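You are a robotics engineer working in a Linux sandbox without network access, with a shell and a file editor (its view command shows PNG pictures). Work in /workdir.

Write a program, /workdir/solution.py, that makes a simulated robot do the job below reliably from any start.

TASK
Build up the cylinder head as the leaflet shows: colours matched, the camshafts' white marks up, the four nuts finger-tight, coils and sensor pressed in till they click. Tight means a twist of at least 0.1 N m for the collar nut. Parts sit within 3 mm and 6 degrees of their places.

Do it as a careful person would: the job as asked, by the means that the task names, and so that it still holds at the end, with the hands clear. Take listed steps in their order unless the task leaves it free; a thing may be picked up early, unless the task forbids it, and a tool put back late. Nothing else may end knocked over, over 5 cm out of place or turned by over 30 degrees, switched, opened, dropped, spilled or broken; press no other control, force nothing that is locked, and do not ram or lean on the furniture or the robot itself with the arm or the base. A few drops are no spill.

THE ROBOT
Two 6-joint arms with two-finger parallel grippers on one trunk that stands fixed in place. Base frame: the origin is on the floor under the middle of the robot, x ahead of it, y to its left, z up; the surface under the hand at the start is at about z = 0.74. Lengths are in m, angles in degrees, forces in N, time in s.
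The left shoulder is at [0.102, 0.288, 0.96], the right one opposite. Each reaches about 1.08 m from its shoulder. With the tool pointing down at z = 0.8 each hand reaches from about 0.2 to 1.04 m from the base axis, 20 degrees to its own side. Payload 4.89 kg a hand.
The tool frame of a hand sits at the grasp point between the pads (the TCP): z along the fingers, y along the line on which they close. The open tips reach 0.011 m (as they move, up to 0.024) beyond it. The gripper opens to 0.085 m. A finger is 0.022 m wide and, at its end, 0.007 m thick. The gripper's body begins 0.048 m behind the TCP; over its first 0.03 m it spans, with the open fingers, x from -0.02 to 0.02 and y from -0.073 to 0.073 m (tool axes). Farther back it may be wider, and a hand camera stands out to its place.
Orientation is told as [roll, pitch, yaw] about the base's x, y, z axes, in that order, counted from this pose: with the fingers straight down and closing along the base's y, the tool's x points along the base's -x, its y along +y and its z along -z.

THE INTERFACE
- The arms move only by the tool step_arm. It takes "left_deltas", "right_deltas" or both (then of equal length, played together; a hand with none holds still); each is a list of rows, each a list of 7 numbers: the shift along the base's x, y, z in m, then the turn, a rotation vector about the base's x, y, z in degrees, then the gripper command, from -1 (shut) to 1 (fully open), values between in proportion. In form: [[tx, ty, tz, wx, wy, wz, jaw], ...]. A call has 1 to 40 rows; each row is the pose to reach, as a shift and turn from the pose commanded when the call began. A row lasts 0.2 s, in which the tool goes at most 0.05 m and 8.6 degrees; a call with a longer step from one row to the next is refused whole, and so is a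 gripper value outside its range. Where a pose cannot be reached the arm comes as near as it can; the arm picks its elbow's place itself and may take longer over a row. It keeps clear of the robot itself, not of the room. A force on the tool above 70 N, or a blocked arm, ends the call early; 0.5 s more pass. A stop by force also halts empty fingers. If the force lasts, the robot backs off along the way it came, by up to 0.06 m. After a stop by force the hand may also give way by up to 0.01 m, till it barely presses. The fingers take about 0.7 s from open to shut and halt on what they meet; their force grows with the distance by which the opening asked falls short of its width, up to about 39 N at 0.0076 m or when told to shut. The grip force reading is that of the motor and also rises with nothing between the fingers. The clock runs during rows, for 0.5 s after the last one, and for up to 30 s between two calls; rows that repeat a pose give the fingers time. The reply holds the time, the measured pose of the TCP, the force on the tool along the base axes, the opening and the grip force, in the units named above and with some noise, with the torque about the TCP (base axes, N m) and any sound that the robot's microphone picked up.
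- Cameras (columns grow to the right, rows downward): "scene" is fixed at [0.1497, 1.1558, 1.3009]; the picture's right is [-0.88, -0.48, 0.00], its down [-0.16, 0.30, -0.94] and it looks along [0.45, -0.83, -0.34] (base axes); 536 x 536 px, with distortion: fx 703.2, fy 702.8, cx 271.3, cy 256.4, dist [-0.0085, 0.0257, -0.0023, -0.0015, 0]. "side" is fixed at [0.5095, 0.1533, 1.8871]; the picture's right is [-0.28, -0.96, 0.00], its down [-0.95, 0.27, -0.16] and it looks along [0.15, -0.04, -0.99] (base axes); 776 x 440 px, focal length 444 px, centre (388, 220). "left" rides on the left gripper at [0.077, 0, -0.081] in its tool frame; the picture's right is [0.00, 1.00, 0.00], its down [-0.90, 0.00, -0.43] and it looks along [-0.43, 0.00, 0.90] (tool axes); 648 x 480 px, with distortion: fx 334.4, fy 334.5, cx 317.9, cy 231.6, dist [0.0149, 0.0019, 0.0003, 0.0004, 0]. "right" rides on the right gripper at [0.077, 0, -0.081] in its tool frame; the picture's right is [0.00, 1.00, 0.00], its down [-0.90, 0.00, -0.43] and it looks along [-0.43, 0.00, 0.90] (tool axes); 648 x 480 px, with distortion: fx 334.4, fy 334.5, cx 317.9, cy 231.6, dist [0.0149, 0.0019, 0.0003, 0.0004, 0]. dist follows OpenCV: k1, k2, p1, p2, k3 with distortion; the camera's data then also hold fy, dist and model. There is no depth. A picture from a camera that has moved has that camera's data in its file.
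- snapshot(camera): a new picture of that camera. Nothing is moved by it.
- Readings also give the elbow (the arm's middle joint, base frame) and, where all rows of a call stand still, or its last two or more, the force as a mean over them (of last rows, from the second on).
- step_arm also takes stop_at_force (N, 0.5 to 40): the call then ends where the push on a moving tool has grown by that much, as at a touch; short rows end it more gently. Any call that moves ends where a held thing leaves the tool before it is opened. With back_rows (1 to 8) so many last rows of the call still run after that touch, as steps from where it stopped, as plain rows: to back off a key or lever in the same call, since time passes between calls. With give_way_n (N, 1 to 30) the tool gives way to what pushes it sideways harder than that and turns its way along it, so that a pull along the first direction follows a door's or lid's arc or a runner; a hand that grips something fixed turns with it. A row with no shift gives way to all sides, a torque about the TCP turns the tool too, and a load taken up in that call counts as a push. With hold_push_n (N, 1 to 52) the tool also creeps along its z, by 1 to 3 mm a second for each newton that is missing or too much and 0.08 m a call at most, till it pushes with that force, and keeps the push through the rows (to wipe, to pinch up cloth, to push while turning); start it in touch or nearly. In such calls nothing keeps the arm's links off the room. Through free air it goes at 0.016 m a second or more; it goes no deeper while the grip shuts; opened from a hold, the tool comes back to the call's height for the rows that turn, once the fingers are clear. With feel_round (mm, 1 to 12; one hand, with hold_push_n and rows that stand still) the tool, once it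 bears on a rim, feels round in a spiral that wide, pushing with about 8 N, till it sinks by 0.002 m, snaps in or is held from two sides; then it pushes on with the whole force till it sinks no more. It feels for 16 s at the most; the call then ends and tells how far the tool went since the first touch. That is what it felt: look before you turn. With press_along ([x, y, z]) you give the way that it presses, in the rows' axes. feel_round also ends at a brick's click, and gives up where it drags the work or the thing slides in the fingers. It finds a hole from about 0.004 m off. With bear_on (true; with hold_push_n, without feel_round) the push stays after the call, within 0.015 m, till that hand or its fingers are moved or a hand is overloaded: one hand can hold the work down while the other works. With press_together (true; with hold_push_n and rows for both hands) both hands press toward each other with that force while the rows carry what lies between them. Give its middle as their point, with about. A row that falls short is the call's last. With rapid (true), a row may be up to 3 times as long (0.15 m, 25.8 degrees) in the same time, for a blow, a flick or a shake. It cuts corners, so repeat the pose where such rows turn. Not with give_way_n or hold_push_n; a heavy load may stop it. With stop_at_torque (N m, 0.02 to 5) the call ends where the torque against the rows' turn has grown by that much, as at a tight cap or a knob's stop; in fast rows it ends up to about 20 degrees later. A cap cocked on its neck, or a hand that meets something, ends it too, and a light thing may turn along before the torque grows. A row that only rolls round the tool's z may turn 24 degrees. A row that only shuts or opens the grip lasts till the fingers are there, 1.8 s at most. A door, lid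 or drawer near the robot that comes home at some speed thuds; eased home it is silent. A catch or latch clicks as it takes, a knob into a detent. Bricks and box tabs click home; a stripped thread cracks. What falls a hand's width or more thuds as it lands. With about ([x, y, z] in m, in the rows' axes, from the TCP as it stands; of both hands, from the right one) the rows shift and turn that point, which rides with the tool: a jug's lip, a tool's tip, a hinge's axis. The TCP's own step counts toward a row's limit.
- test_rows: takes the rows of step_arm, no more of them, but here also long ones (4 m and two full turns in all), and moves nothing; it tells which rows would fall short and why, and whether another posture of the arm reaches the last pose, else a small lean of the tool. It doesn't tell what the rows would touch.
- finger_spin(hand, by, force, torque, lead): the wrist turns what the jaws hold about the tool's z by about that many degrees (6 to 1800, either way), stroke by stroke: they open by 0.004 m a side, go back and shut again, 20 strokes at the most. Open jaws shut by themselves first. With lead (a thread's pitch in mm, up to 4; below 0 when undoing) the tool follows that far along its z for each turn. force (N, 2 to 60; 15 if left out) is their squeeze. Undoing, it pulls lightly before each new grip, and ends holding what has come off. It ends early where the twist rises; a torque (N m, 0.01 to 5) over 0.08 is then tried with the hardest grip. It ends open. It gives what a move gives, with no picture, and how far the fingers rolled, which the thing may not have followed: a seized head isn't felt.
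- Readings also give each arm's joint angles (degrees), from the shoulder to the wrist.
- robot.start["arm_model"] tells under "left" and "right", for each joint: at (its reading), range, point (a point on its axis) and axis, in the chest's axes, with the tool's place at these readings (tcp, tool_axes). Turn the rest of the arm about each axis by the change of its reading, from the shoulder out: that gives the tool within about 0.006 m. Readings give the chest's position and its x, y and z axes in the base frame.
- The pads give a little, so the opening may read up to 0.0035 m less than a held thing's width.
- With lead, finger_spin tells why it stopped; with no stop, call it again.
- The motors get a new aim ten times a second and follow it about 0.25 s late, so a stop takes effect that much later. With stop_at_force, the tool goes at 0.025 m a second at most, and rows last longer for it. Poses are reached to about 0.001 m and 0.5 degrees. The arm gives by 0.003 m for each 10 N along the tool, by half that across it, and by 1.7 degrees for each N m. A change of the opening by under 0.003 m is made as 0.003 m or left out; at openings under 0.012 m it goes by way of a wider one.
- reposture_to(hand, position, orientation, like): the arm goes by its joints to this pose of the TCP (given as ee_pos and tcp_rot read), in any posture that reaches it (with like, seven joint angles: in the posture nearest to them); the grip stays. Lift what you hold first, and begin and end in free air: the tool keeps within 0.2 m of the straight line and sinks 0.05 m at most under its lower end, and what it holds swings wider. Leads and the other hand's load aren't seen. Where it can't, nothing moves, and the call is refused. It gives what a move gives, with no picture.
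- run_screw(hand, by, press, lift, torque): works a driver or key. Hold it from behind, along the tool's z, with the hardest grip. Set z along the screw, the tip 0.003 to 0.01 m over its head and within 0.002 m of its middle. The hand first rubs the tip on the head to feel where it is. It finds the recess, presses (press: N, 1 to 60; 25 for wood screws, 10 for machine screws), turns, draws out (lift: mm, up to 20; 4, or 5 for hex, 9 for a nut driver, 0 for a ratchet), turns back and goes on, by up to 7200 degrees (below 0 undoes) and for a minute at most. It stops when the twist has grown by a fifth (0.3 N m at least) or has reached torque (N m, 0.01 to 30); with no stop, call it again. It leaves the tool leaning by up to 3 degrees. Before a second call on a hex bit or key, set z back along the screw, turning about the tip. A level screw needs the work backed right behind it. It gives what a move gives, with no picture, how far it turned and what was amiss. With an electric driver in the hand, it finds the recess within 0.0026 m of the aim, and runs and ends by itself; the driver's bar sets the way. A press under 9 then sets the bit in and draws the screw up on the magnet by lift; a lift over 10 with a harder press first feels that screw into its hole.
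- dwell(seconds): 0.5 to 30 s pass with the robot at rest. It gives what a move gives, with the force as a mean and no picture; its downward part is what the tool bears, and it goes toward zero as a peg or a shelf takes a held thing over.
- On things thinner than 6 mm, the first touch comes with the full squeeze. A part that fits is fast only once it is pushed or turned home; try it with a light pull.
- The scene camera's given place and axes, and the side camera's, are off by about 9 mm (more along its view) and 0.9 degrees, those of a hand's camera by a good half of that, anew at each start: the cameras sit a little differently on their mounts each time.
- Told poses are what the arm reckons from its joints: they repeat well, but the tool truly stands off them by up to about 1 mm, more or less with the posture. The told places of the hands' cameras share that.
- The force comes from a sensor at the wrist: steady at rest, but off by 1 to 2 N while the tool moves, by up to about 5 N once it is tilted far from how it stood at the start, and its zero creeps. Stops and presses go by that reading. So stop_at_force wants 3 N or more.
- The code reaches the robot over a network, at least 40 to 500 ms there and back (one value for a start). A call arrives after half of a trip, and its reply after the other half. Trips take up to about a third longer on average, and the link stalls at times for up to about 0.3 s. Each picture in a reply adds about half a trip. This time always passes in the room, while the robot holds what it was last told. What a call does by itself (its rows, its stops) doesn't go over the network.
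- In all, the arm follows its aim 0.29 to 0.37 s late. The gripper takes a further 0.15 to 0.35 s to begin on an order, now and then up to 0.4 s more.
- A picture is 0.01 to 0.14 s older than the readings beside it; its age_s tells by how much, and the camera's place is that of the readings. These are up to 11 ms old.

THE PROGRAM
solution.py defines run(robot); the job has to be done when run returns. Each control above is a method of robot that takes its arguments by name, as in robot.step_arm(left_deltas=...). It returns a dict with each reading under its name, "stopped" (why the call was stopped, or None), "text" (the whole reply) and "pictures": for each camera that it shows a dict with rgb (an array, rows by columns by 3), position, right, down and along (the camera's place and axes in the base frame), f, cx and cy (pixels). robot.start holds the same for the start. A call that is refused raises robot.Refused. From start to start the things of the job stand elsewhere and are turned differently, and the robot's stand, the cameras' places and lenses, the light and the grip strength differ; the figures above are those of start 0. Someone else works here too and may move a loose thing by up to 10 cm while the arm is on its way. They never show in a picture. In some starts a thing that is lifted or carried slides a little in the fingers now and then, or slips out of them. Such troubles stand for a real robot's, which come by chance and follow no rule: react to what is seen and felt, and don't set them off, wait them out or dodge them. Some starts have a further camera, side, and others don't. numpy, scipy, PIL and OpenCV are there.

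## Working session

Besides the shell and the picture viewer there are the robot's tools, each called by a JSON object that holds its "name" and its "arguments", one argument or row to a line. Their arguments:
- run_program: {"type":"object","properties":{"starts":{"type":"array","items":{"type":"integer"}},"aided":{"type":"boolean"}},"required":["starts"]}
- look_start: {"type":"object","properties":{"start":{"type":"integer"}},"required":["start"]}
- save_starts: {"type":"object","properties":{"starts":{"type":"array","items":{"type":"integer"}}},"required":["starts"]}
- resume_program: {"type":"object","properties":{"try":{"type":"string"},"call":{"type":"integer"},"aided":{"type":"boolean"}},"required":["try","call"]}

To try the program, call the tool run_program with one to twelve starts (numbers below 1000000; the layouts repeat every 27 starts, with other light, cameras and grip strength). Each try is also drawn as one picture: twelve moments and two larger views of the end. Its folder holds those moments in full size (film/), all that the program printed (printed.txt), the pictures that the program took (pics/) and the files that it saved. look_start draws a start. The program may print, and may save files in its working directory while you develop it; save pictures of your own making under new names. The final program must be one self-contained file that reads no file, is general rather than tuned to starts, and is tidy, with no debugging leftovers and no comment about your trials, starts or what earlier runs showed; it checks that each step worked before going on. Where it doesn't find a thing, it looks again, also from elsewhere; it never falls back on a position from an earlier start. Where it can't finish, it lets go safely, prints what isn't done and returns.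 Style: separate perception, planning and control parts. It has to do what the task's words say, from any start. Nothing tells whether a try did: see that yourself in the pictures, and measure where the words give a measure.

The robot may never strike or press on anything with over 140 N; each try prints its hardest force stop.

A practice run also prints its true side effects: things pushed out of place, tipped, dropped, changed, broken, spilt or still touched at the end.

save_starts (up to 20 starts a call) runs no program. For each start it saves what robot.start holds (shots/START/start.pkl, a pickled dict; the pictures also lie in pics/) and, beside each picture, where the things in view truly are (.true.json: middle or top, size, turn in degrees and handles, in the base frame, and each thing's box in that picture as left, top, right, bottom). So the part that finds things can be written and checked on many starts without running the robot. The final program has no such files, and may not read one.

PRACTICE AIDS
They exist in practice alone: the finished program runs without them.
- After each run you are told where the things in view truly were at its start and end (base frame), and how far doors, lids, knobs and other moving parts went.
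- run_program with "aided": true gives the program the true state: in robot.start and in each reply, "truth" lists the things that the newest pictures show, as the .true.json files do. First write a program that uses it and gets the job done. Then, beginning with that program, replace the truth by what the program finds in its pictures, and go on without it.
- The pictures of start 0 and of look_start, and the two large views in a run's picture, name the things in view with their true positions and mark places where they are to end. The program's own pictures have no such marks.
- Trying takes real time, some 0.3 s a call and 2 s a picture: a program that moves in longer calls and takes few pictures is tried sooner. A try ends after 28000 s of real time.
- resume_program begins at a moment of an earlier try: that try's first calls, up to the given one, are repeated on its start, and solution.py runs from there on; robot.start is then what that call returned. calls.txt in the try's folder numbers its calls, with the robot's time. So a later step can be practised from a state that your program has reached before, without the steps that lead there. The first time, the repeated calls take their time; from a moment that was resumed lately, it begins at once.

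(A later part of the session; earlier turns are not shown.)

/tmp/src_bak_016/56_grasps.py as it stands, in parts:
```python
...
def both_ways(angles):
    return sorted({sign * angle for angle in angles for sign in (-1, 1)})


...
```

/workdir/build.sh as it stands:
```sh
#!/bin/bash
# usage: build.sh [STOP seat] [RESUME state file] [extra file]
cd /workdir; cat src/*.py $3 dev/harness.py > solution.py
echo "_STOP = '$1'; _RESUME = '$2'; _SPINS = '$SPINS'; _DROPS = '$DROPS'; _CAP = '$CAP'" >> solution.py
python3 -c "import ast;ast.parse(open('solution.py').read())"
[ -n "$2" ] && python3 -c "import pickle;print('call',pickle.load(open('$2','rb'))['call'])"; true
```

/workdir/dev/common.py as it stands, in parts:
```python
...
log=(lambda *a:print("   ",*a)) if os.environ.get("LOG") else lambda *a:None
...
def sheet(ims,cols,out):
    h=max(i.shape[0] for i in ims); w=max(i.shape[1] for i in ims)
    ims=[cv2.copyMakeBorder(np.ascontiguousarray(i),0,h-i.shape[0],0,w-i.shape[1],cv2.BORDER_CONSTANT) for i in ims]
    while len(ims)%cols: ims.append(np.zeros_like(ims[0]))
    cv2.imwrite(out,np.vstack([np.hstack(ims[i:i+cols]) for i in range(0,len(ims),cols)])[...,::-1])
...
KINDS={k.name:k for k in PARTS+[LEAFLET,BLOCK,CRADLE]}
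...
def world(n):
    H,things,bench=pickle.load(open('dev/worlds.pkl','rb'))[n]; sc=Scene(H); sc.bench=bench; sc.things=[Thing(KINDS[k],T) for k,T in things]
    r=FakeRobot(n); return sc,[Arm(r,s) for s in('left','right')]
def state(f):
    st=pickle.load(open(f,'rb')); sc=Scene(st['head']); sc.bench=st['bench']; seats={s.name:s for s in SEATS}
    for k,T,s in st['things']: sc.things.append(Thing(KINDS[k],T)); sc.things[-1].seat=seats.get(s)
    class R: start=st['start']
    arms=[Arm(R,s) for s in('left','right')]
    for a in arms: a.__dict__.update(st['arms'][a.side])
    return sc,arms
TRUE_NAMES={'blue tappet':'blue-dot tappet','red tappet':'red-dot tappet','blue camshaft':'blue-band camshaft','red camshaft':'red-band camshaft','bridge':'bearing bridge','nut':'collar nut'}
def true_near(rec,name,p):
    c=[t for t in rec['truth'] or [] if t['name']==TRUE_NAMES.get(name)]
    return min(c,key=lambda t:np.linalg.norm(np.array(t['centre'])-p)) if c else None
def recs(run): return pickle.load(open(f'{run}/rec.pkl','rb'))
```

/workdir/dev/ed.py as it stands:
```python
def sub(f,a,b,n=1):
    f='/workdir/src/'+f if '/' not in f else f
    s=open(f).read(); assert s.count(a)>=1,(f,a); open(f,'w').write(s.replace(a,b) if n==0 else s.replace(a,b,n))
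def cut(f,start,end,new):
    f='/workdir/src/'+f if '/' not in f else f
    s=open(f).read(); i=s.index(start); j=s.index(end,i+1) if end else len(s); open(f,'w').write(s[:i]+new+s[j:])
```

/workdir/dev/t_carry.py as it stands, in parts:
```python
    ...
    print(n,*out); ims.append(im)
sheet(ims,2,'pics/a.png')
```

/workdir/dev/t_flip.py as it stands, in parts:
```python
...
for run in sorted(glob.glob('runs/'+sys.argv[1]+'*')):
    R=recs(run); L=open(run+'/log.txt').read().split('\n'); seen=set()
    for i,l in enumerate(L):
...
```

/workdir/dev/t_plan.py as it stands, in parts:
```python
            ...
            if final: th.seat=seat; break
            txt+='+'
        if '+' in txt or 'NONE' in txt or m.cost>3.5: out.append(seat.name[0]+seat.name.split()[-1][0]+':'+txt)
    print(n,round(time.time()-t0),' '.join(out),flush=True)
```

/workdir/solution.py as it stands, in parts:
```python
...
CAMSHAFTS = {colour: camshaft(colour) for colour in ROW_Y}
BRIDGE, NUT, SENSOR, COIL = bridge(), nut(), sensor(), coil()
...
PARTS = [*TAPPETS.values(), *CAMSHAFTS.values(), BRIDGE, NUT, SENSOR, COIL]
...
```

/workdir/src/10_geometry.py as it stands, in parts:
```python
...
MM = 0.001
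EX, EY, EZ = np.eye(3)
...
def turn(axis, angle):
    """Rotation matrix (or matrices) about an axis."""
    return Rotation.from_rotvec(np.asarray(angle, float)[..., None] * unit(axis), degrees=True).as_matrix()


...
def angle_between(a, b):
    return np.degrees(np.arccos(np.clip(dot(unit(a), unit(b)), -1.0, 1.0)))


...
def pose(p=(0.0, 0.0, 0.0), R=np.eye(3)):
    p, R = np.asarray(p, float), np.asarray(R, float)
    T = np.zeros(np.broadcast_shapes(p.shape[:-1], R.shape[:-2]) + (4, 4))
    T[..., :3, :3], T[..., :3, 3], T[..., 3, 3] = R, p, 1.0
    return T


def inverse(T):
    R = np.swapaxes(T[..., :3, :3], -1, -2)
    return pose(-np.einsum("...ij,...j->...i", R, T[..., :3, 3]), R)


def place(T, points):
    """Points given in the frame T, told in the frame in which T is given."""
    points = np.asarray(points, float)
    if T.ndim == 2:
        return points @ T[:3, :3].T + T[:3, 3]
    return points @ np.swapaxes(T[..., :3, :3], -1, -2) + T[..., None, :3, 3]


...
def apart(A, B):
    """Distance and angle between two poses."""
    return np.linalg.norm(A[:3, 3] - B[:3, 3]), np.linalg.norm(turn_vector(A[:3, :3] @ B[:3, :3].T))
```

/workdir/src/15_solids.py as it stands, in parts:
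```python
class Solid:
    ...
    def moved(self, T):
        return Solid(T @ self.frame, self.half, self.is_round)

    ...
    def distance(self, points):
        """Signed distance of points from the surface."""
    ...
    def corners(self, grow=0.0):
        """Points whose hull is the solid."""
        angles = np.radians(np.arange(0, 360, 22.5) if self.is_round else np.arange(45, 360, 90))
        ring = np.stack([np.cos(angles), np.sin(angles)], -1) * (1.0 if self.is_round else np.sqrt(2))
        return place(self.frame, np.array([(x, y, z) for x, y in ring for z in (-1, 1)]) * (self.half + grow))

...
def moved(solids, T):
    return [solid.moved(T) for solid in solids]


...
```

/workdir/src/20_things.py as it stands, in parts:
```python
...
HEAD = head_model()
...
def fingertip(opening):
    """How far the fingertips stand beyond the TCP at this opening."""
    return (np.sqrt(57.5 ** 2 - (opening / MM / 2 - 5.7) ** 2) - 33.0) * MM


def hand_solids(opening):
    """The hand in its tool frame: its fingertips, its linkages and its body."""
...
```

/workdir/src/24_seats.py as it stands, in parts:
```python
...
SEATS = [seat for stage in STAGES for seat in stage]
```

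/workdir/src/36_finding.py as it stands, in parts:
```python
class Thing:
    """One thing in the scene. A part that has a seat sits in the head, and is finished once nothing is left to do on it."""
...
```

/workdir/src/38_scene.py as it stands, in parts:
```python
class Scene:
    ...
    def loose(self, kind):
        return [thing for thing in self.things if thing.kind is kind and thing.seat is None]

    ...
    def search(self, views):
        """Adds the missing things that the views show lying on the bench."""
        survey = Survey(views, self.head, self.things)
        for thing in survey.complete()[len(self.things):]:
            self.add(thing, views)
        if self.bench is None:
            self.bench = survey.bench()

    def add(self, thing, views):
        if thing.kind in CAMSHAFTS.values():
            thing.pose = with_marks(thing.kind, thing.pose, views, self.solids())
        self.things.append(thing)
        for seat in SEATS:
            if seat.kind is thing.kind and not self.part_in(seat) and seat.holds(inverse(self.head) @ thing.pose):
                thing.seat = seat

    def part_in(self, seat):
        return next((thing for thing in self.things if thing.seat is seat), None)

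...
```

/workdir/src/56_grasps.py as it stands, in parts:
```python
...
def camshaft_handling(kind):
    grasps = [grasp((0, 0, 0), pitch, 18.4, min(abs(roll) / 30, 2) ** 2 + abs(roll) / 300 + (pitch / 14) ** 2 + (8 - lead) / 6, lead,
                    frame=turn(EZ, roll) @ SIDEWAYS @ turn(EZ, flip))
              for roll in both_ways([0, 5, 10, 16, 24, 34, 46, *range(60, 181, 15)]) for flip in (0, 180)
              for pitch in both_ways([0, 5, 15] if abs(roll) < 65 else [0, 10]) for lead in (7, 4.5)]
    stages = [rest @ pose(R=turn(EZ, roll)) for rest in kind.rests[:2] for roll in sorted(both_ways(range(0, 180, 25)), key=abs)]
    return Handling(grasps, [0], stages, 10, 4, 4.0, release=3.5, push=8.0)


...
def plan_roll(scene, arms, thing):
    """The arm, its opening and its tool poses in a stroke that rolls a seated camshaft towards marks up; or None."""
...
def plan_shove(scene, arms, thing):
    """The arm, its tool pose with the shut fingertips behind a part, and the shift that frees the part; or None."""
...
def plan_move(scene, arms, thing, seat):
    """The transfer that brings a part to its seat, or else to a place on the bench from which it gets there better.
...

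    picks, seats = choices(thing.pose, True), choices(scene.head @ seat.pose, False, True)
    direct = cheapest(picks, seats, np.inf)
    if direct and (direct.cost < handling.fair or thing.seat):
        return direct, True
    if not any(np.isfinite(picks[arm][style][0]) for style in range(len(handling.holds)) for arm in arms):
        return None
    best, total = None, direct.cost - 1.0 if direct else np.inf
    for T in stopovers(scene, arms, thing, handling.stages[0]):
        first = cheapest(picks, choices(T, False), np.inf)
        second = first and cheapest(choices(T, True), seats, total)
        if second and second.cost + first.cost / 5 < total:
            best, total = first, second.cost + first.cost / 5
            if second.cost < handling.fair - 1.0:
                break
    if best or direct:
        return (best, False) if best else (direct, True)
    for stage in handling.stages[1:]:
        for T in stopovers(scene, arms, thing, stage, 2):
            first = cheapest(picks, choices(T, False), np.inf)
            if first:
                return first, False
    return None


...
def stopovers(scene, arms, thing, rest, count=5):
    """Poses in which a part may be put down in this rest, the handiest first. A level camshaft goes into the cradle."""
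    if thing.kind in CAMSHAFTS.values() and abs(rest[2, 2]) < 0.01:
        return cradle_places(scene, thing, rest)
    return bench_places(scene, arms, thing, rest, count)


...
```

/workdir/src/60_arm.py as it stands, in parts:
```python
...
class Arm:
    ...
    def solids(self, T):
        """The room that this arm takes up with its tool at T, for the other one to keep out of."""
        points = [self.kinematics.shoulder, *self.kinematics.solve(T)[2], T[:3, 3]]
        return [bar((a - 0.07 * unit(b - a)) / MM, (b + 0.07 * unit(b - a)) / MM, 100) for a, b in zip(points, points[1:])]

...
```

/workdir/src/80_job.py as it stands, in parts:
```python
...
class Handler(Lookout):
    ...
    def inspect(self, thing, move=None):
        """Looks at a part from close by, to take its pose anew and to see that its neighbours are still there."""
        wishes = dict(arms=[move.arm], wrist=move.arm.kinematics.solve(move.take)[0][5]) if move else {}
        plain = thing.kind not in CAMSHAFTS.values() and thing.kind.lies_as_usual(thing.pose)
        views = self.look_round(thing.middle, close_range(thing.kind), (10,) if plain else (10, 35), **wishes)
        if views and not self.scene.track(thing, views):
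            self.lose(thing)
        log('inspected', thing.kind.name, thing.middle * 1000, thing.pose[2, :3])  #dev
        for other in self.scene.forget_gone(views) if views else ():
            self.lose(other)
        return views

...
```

```bash
cd /workdir && cat > /tmp/e.py <<'E'
exec(open('dev/ed.py').read())
G='56_grasps.py'
sub(G,'''    stages = [rest @ pose(R=turn(EZ, roll)) for rest in kind.rests[:2] for roll in sorted(both_ways(range(0, 180, 25)), key=abs)]
''','''    rolls = sorted(both_ways(range(25, 180, 25)), key=abs)
    stages = kind.rests[:2] + [rest @ pose(R=turn(EZ, roll)) for rest in kind.rests[:2] for roll in rolls]
''')
sub(G,'''    for T in stopovers(scene, arms, thing, handling.stages[0]):
''','''    ready = sum(stage[2, :3] @ handling.stages[0][2, :3] > 0.99 for stage in handling.stages)
    for T in (T for stage in handling.stages[:ready] for T in stopovers(scene, arms, thing, stage)):
''')
sub(G,'for stage in handling.stages[1:]:','for stage in handling.stages[ready:]:')
sub('dev/t_plan.py',"            txt+='+'\n","            txt+='+' if th.pose[2,3]<0.765 or th.kind not in CAMSHAFTS.values() else '+C'\n")
E
python3 /tmp/e.py && (timeout 570 python3 dev/t_plan.py 1 3 4 14 16 > /tmp/p1.txt 2>&1 & timeout 570 python3 dev/t_plan.py 18 19 20 21 25 > /tmp/p2.txt 2>&1; wait; cat /tmp/p1.txt /tmp/p2.txt); cat > /tmp/t.py <<'E'
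exec(open('dev/common.py').read())
for n,kind in ((25,SENSOR),(17,COIL),(23,COIL)):
    sc,arms=world(n)
    for th in sc.loose(kind):
        print(n,kind.name,th.middle*1000,'local',place(inverse(sc.head),th.middle)*1000,th.pose[2,:3],[(a.side,round(float(np.linalg.norm((th.middle-a.kinematics.shoulder)[:2])),3)) for a in arms],[(t.kind.name,round(min(s.distance(place(th.pose,kind.skin)).min() for s in t.solids)*1000)) for t in sc.things if t is not th and t.kind not in PARTS],round(min(s.distance(place(th.pose,kind.skin)).min() for s in moved(HEAD.solids,sc.head))*1000))
E
python3 /tmp/t.py
```

```text
1 22 bc:l3.7(12>5) rc:l1.9(7>24)+Cl2.3(16>16) ss:l1.2(0>0)+l3.3(60>30) c1:l1.8(2>3)+l3.0(56>30) c2:r2.4(21>15)+l3.0(56>30)
3 18 bc:l0.6(0>1)+Cr2.8(17>17) ss:l4.3(44>45) c1:r2.0(14>15)+l3.4(49>37) c2:r1.8(15>3)+r3.1(56>30)
4 24 b4:l2.5(24>24)+r0.4(0>0) r4:r4.6(12>6)+l0.6(0>0) bc:l0.9(5>7)+r3.1(10>11) b2:r3.5(15>12)
14 21 bc:l1.9(10>16)+Cl3.4(5>5) n4:r6.7(46>46)+l0.3(0>0) ss:r1.3(1>0)+l3.8(53>37) c2:l5.0(3>3)+l3.1(56>30)
16 19 rc:l1.2(12>12)+Cl2.3(16>16) b2:r3.6(15>12)+l1.4(0>0) ss:r1.8(0>0)+l3.8(53>37) c2:l1.9(15>3)+l3.0(56>30)
18 17 bc:l0.6(1>5)+r2.2(17>16) n4:l6.6(46>46)+l0.6(0>0) ss:r3.8(55>37) c1:r4.4(43>45) c2:r2.1(16>15)+l3.4(56>30)
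19 23 bc:l0.7(0>5)+r3.3(5>7) b2:l5.1(25>24)+r1.4(0>0) ss:r4.3(46>45) c1:r5.7(28>32)+l3.4(50>37) c2:r1.9(15>3)+r3.0(56>30)
20 33 b4:l2.7(24>24)+l1.3(12>12) bc:l1.1(9>11)+l4.9(20>16) b2:l5.2(12>12)+l2.4(12>12) ss:r1.8(12>12)+l3.3(60>30) c2:r2.9(20>15)+r3.0(56>30)
21 31 b4:r2.3(24>24)+r1.2(0>0) r3:l2.4(24>24)+l0.4(0>0) bc:l0.7(2>5)+r3.0(10>11) b2:r2.7(24>24)+r1.4(0>0) n4:r1.3(12>12)+r0.4(0>0) ss:r1.9(0>0)+l3.3(60>30) c1:r4.6(38>34)+l3.4(49>37) c2:r2.7(21>15)+r3.1(56>30)
25 31 r4:l4.0(26>24)+l0.4(0>0) bc:l2.1(16>16)+r3.3(5>7) rc:l2.5(18>24)+Cl2.4(16>16) ss:l18.1(36>0)+l3.3(60>30) c1:r3.5(21>15)+r3.1(56>30) c2:r6.1(15>15)+r3.0(56>30)
25 sensor [1004.49  -41.35  753.13] local [ 15.84 189.54 -53.16] [ 1.    0.   -0.01] [('left', 1.051), ('right', 1.018)] [('leaflet', 33), ('block', 262), ('cradle', 179)] 80
17 coil [ 558.55 -359.21  753.24] local [134.2   93.62 -52.92] [ 1.   -0.    0.05] [('left', 0.925), ('right', 0.503)] [('leaflet', 87), ('block', 131), ('cradle', 281)] 12
17 coil [ 570.67 -253.97  752.96] local [ 28.97 105.9  -53.2 ] [1.   0.   0.04] [('left', 0.846), ('right', 0.537)] [('leaflet', 116), ('block', 212), ('cradle', 153)] 2
23 coil [ 987.39 -213.73  752.83] local [238.34 171.82 -53.22] [1.   0.   0.05] [('left', 1.123), ('right', 0.95)] [('leaflet', 22), ('block', 33), ('cradle', 401)] 125
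23 coil [ 791.07 -110.23  751.86] local [134.69 -24.42 -54.19] [ 1.   -0.    0.01] [('left', 0.903), ('right', 0.794)] [('leaflet', 223), ('block', 141), ('cradle', 306)] -1
```

```bash
cd /workdir && cat > dev/t_shove.py <<'E'
exec(open('dev/common.py').read())
import re
seats={s.name:s for s in SEATS}; ims=[]
def topdown(sc,th,plan,R=0.2,px=400,title=''):
    im=np.full((px,px,3),255,np.uint8); c=th.middle
    f=lambda P:np.int32(np.stack([px/2-(P[:,1]-c[1])/R*px/2,px/2-(P[:,0]-c[0])/R*px/2],-1))
    for s in sc.solids(): cv2.polylines(im,[cv2.convexHull(f(s.corners()))],True,(0,0,0),1)
    for s in th.solids: cv2.fillConvexPoly(im,cv2.convexHull(f(s.corners())),(255,0,0))
    if plan:
        for s in moved(hand_solids(0.0)[0],plan[1]): cv2.polylines(im,[cv2.convexHull(f(s.corners()))],True,(0,150,0),1)
        tip=place(plan[1],fingertip(0)*EZ); a,b=f(np.array([tip,tip+plan[2]])); cv2.arrowedLine(im,tuple(map(int,a)),tuple(map(int,b)),(0,0,255),1)
    cv2.putText(im,title,(3,14),0,0.45,(0,0,255)); return im
for run in sorted(sum((glob.glob('runs/'+a+'*') for a in sys.argv[1:]),[])):
    R=recs(run); L=open(run+'/log.txt').read().split('\n'); seen=set()
    for i,l in enumerate(L):
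        m=re.search(r"TROUBLE a (.*) can't be taken",l)
        if not m: continue
        ins=next(x for x in L[i::-1] if 'inspected' in x); p=np.array(re.search(r'inspected .*?\[(.*?)\]',ins).group(1).split(),float)*MM
        key=(m.group(1),tuple((p*50).round()))
        if key in seen: continue
        seen.add(key); look=int(next(x for x in L[i::-1] if '. look' in x).split()[-1]); r=R[look]
        sc,arms=state(sorted(glob.glob(run+'/state_*'))[0]); sc.things=[]
        for k,T,s in r['things']: sc.things.append(Thing(KINDS[k],T)); sc.things[-1].seat=seats.get(s)
        th=min(sc.loose(KINDS[m.group(1)]),key=lambda t:np.linalg.norm(t.middle-p)); t=true_near(r,m.group(1),p)
        if m.group(1) in TRUE_NAMES and (not t or np.linalg.norm(np.array(t['centre'])-p)>0.012): continue
        t0=time.time(); mv=plan_move(sc,arms,th,next(s for s in SEATS if s.kind is th.kind and not sc.part_in(s))); t1=time.time(); plan=plan_shove(sc,arms,th)
        print(run[-6:],look,m.group(1),(p*1000).round(),th.pose[2,:3],'move',mv and (round(mv[0].cost,1),mv[1],mv[0].goal[2]),round(t1-t0),'shove',plan and (plan[0].side,(plan[2]*1000).round(),round(angle_between(plan[1][:3,2],-EZ))),round(time.time()-t1),flush=True)
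        ims.append(topdown(sc,th,plan,title=f'{run[-6:]} {look} {m.group(1)}'))
sheet(ims,4,'pics/a.png')
E
timeout 560 python3 dev/t_shove.py 015; cat > /tmp/t.py <<'E'
exec(open('dev/common.py').read())
for f in ('runs/014_start28/state_bridge1.pkl','runs/014_start28/state_coil2.pkl','runs/014_start31/state_coil2.pkl'):
    sc,arms=state(f)
    for k in CAMSHAFTS.values():
        th=next(t for t in sc.things if t.kind is k); T=th.pose
        for roll in (5,-5,50,-50):
            th.pose=T@pose(R=turn(EZ,roll)); t0=time.time(); p=plan_roll(sc,arms,th)
            print(f[-16:],k.name,roll,p and (p[0].side,round(p[1]*1000),angle_between(p[2][[0,-1],:3,2],-EZ).round(),round(apart(p[2][0],p[2][-1])[1])),round(time.time()-t0,1))
        th.pose=T
E
timeout 300 python3 /tmp/t.py
```

```text
start2 381 blue camshaft [801. -31. 829.] [ 0.62 -0.78  0.  ] move (np.float64(10.6), False, array([1.  , 0.  , 0.  , 0.77])) 10 shove ('right', array([-28.,   0.,   0.]), 0) 24
start3 1110 red camshaft [728. 142. 759.] [-0.99 -0.11  0.08] move (np.float64(11.3), False, array([ 0.26,  0.97, -0.  ,  0.77])) 13 shove ('left', array([-35., -14.,   0.]), 0) 2
start5 118 blue camshaft [857. 128. 758.] [ 0.8  -0.59  0.08] move None 6 shove ('left', array([48., 61.,  0.]), 0) 11
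start5 775 coil [815. -20. 754.] [1.   0.   0.06] move None 6 shove ('right', array([ 2., 28.,  0.]), 15) 22
start5 805 blue camshaft [856. 133. 759.] [ 0.75 -0.66  0.08] move None 6 shove None 12
tate_bridge1.pkl blue camshaft 5 ('left', 23, array([15., 20.]), 5) 0.4
tate_bridge1.pkl blue camshaft -5 ('left', 23, array([21., 16.]), 5) 0.4
tate_bridge1.pkl blue camshaft 50 ('right', 57, array([ 9., 31.]), 40) 0.7
tate_bridge1.pkl blue camshaft -50 ('right', 57, array([12.,  8.]), 20) 1.3
tate_bridge1.pkl red camshaft 5 ('left', 23, array([24., 19.]), 5) 0.3
tate_bridge1.pkl red camshaft -5 ('left', 23, array([21., 26.]), 5) 0.3
tate_bridge1.pkl red camshaft 50 ('left', 57, array([33.,  7.]), 40) 0.5
tate_bridge1.pkl red camshaft -50 ('left', 23, array([12., 52.]), 40) 0.6
/state_coil2.pkl blue camshaft 5 ('left', 23, array([15., 20.]), 5) 0.7
/state_coil2.pkl blue camshaft -5 ('left', 23, array([21., 16.]), 5) 0.7
/state_coil2.pkl blue camshaft 50 ('right', 57, array([ 9., 31.]), 40) 1.1
/state_coil2.pkl blue camshaft -50 ('right', 57, array([12.,  8.]), 20) 2.0
/state_coil2.pkl red camshaft 5 ('left', 23, array([36., 31.]), 5) 0.6
/state_coil2.pkl red camshaft -5 ('left', 23, array([33., 38.]), 5) 0.6
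/state_coil2.pkl red camshaft 50 ('left', 57, array([33.,  7.]), 40) 1.0
/state_coil2.pkl red camshaft -50 ('left', 23, array([15., 55.]), 40) 1.1Traceback (most recent call last):
  File "/tmp/t.py", line 3, in <module>
    sc,arms=state(f)
            ~~~~~^^^
  File "<string>", line 106, in state
FileNotFoundError: [Errno 2] No such file or directory: 'runs/014_start31/state_coil2.pkl'
```

View /workdir/pics/a.png

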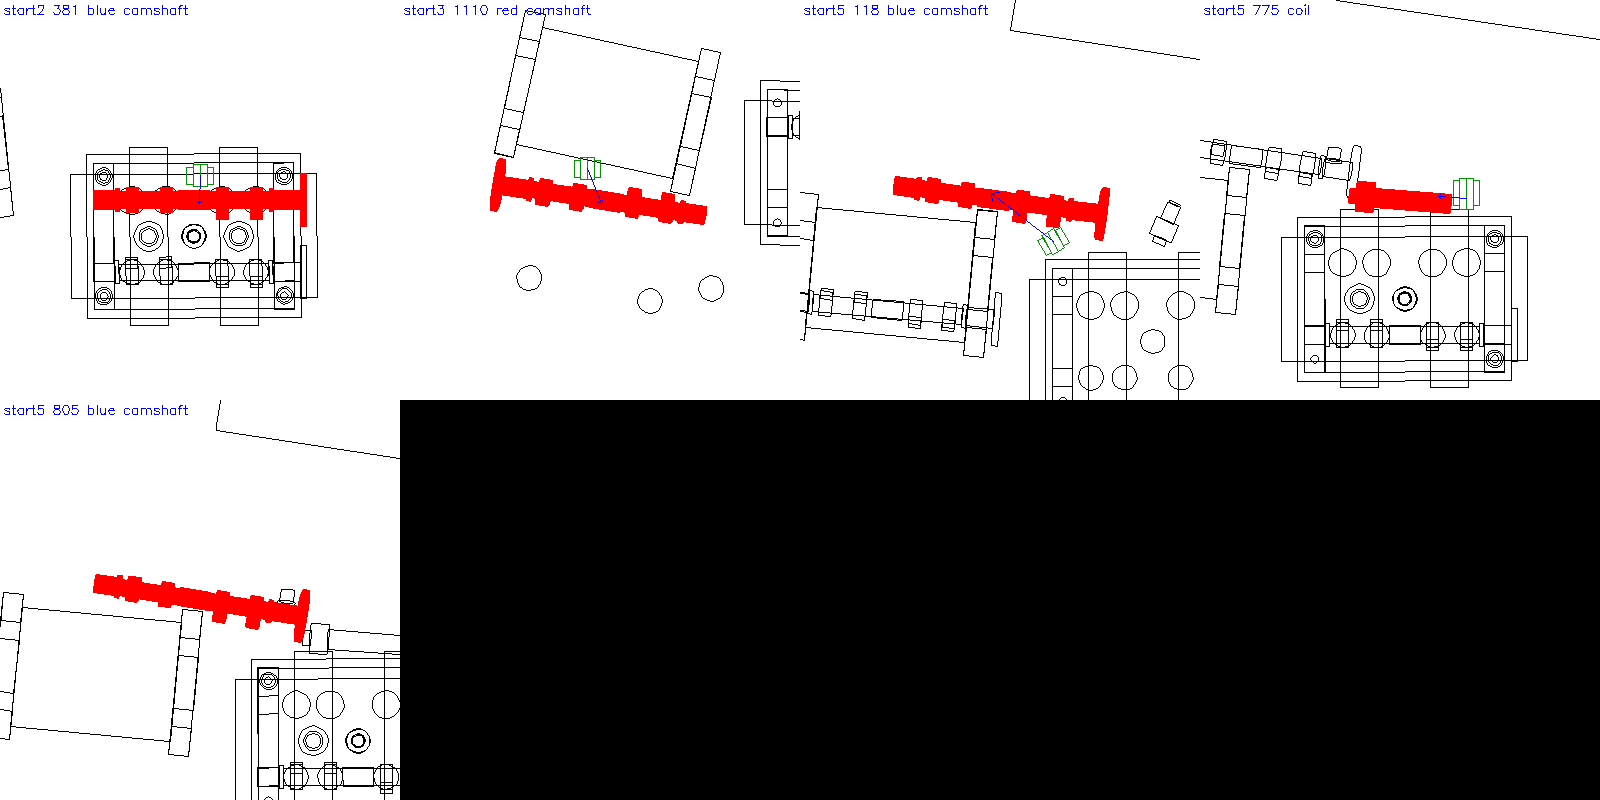

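```bash
cd /workdir && grep -h "real time" runs/014*/log.txt runs/013*/log.txt | tr '\n' ' '; CAP=4200 ./build.sh "" ""
```

```text
[472 1118.6] real time 1146 cpu 84 [227  490.7] real time 496 cpu 77 [443 1085.5] real time 1078 cpu 69 [ 62  151.4] real time 146 cpu 13 [210  556.9] real time 462 cpu 31 [394 1035.5] real time 1025 cpu 40 [ 45  121.0] real time 71 cpu 11 [ 45  105.2] real time 66 cpu 10 [ 47  107.0] real time 70 cpu 12 [ 44   95.9] real time 58 cpu 10 [ 61  162.1] real time 95 cpu 14 [ 42  101.4] real time 64 cpu 9 [ 44  117.3] real time 70 cpu 10 
```

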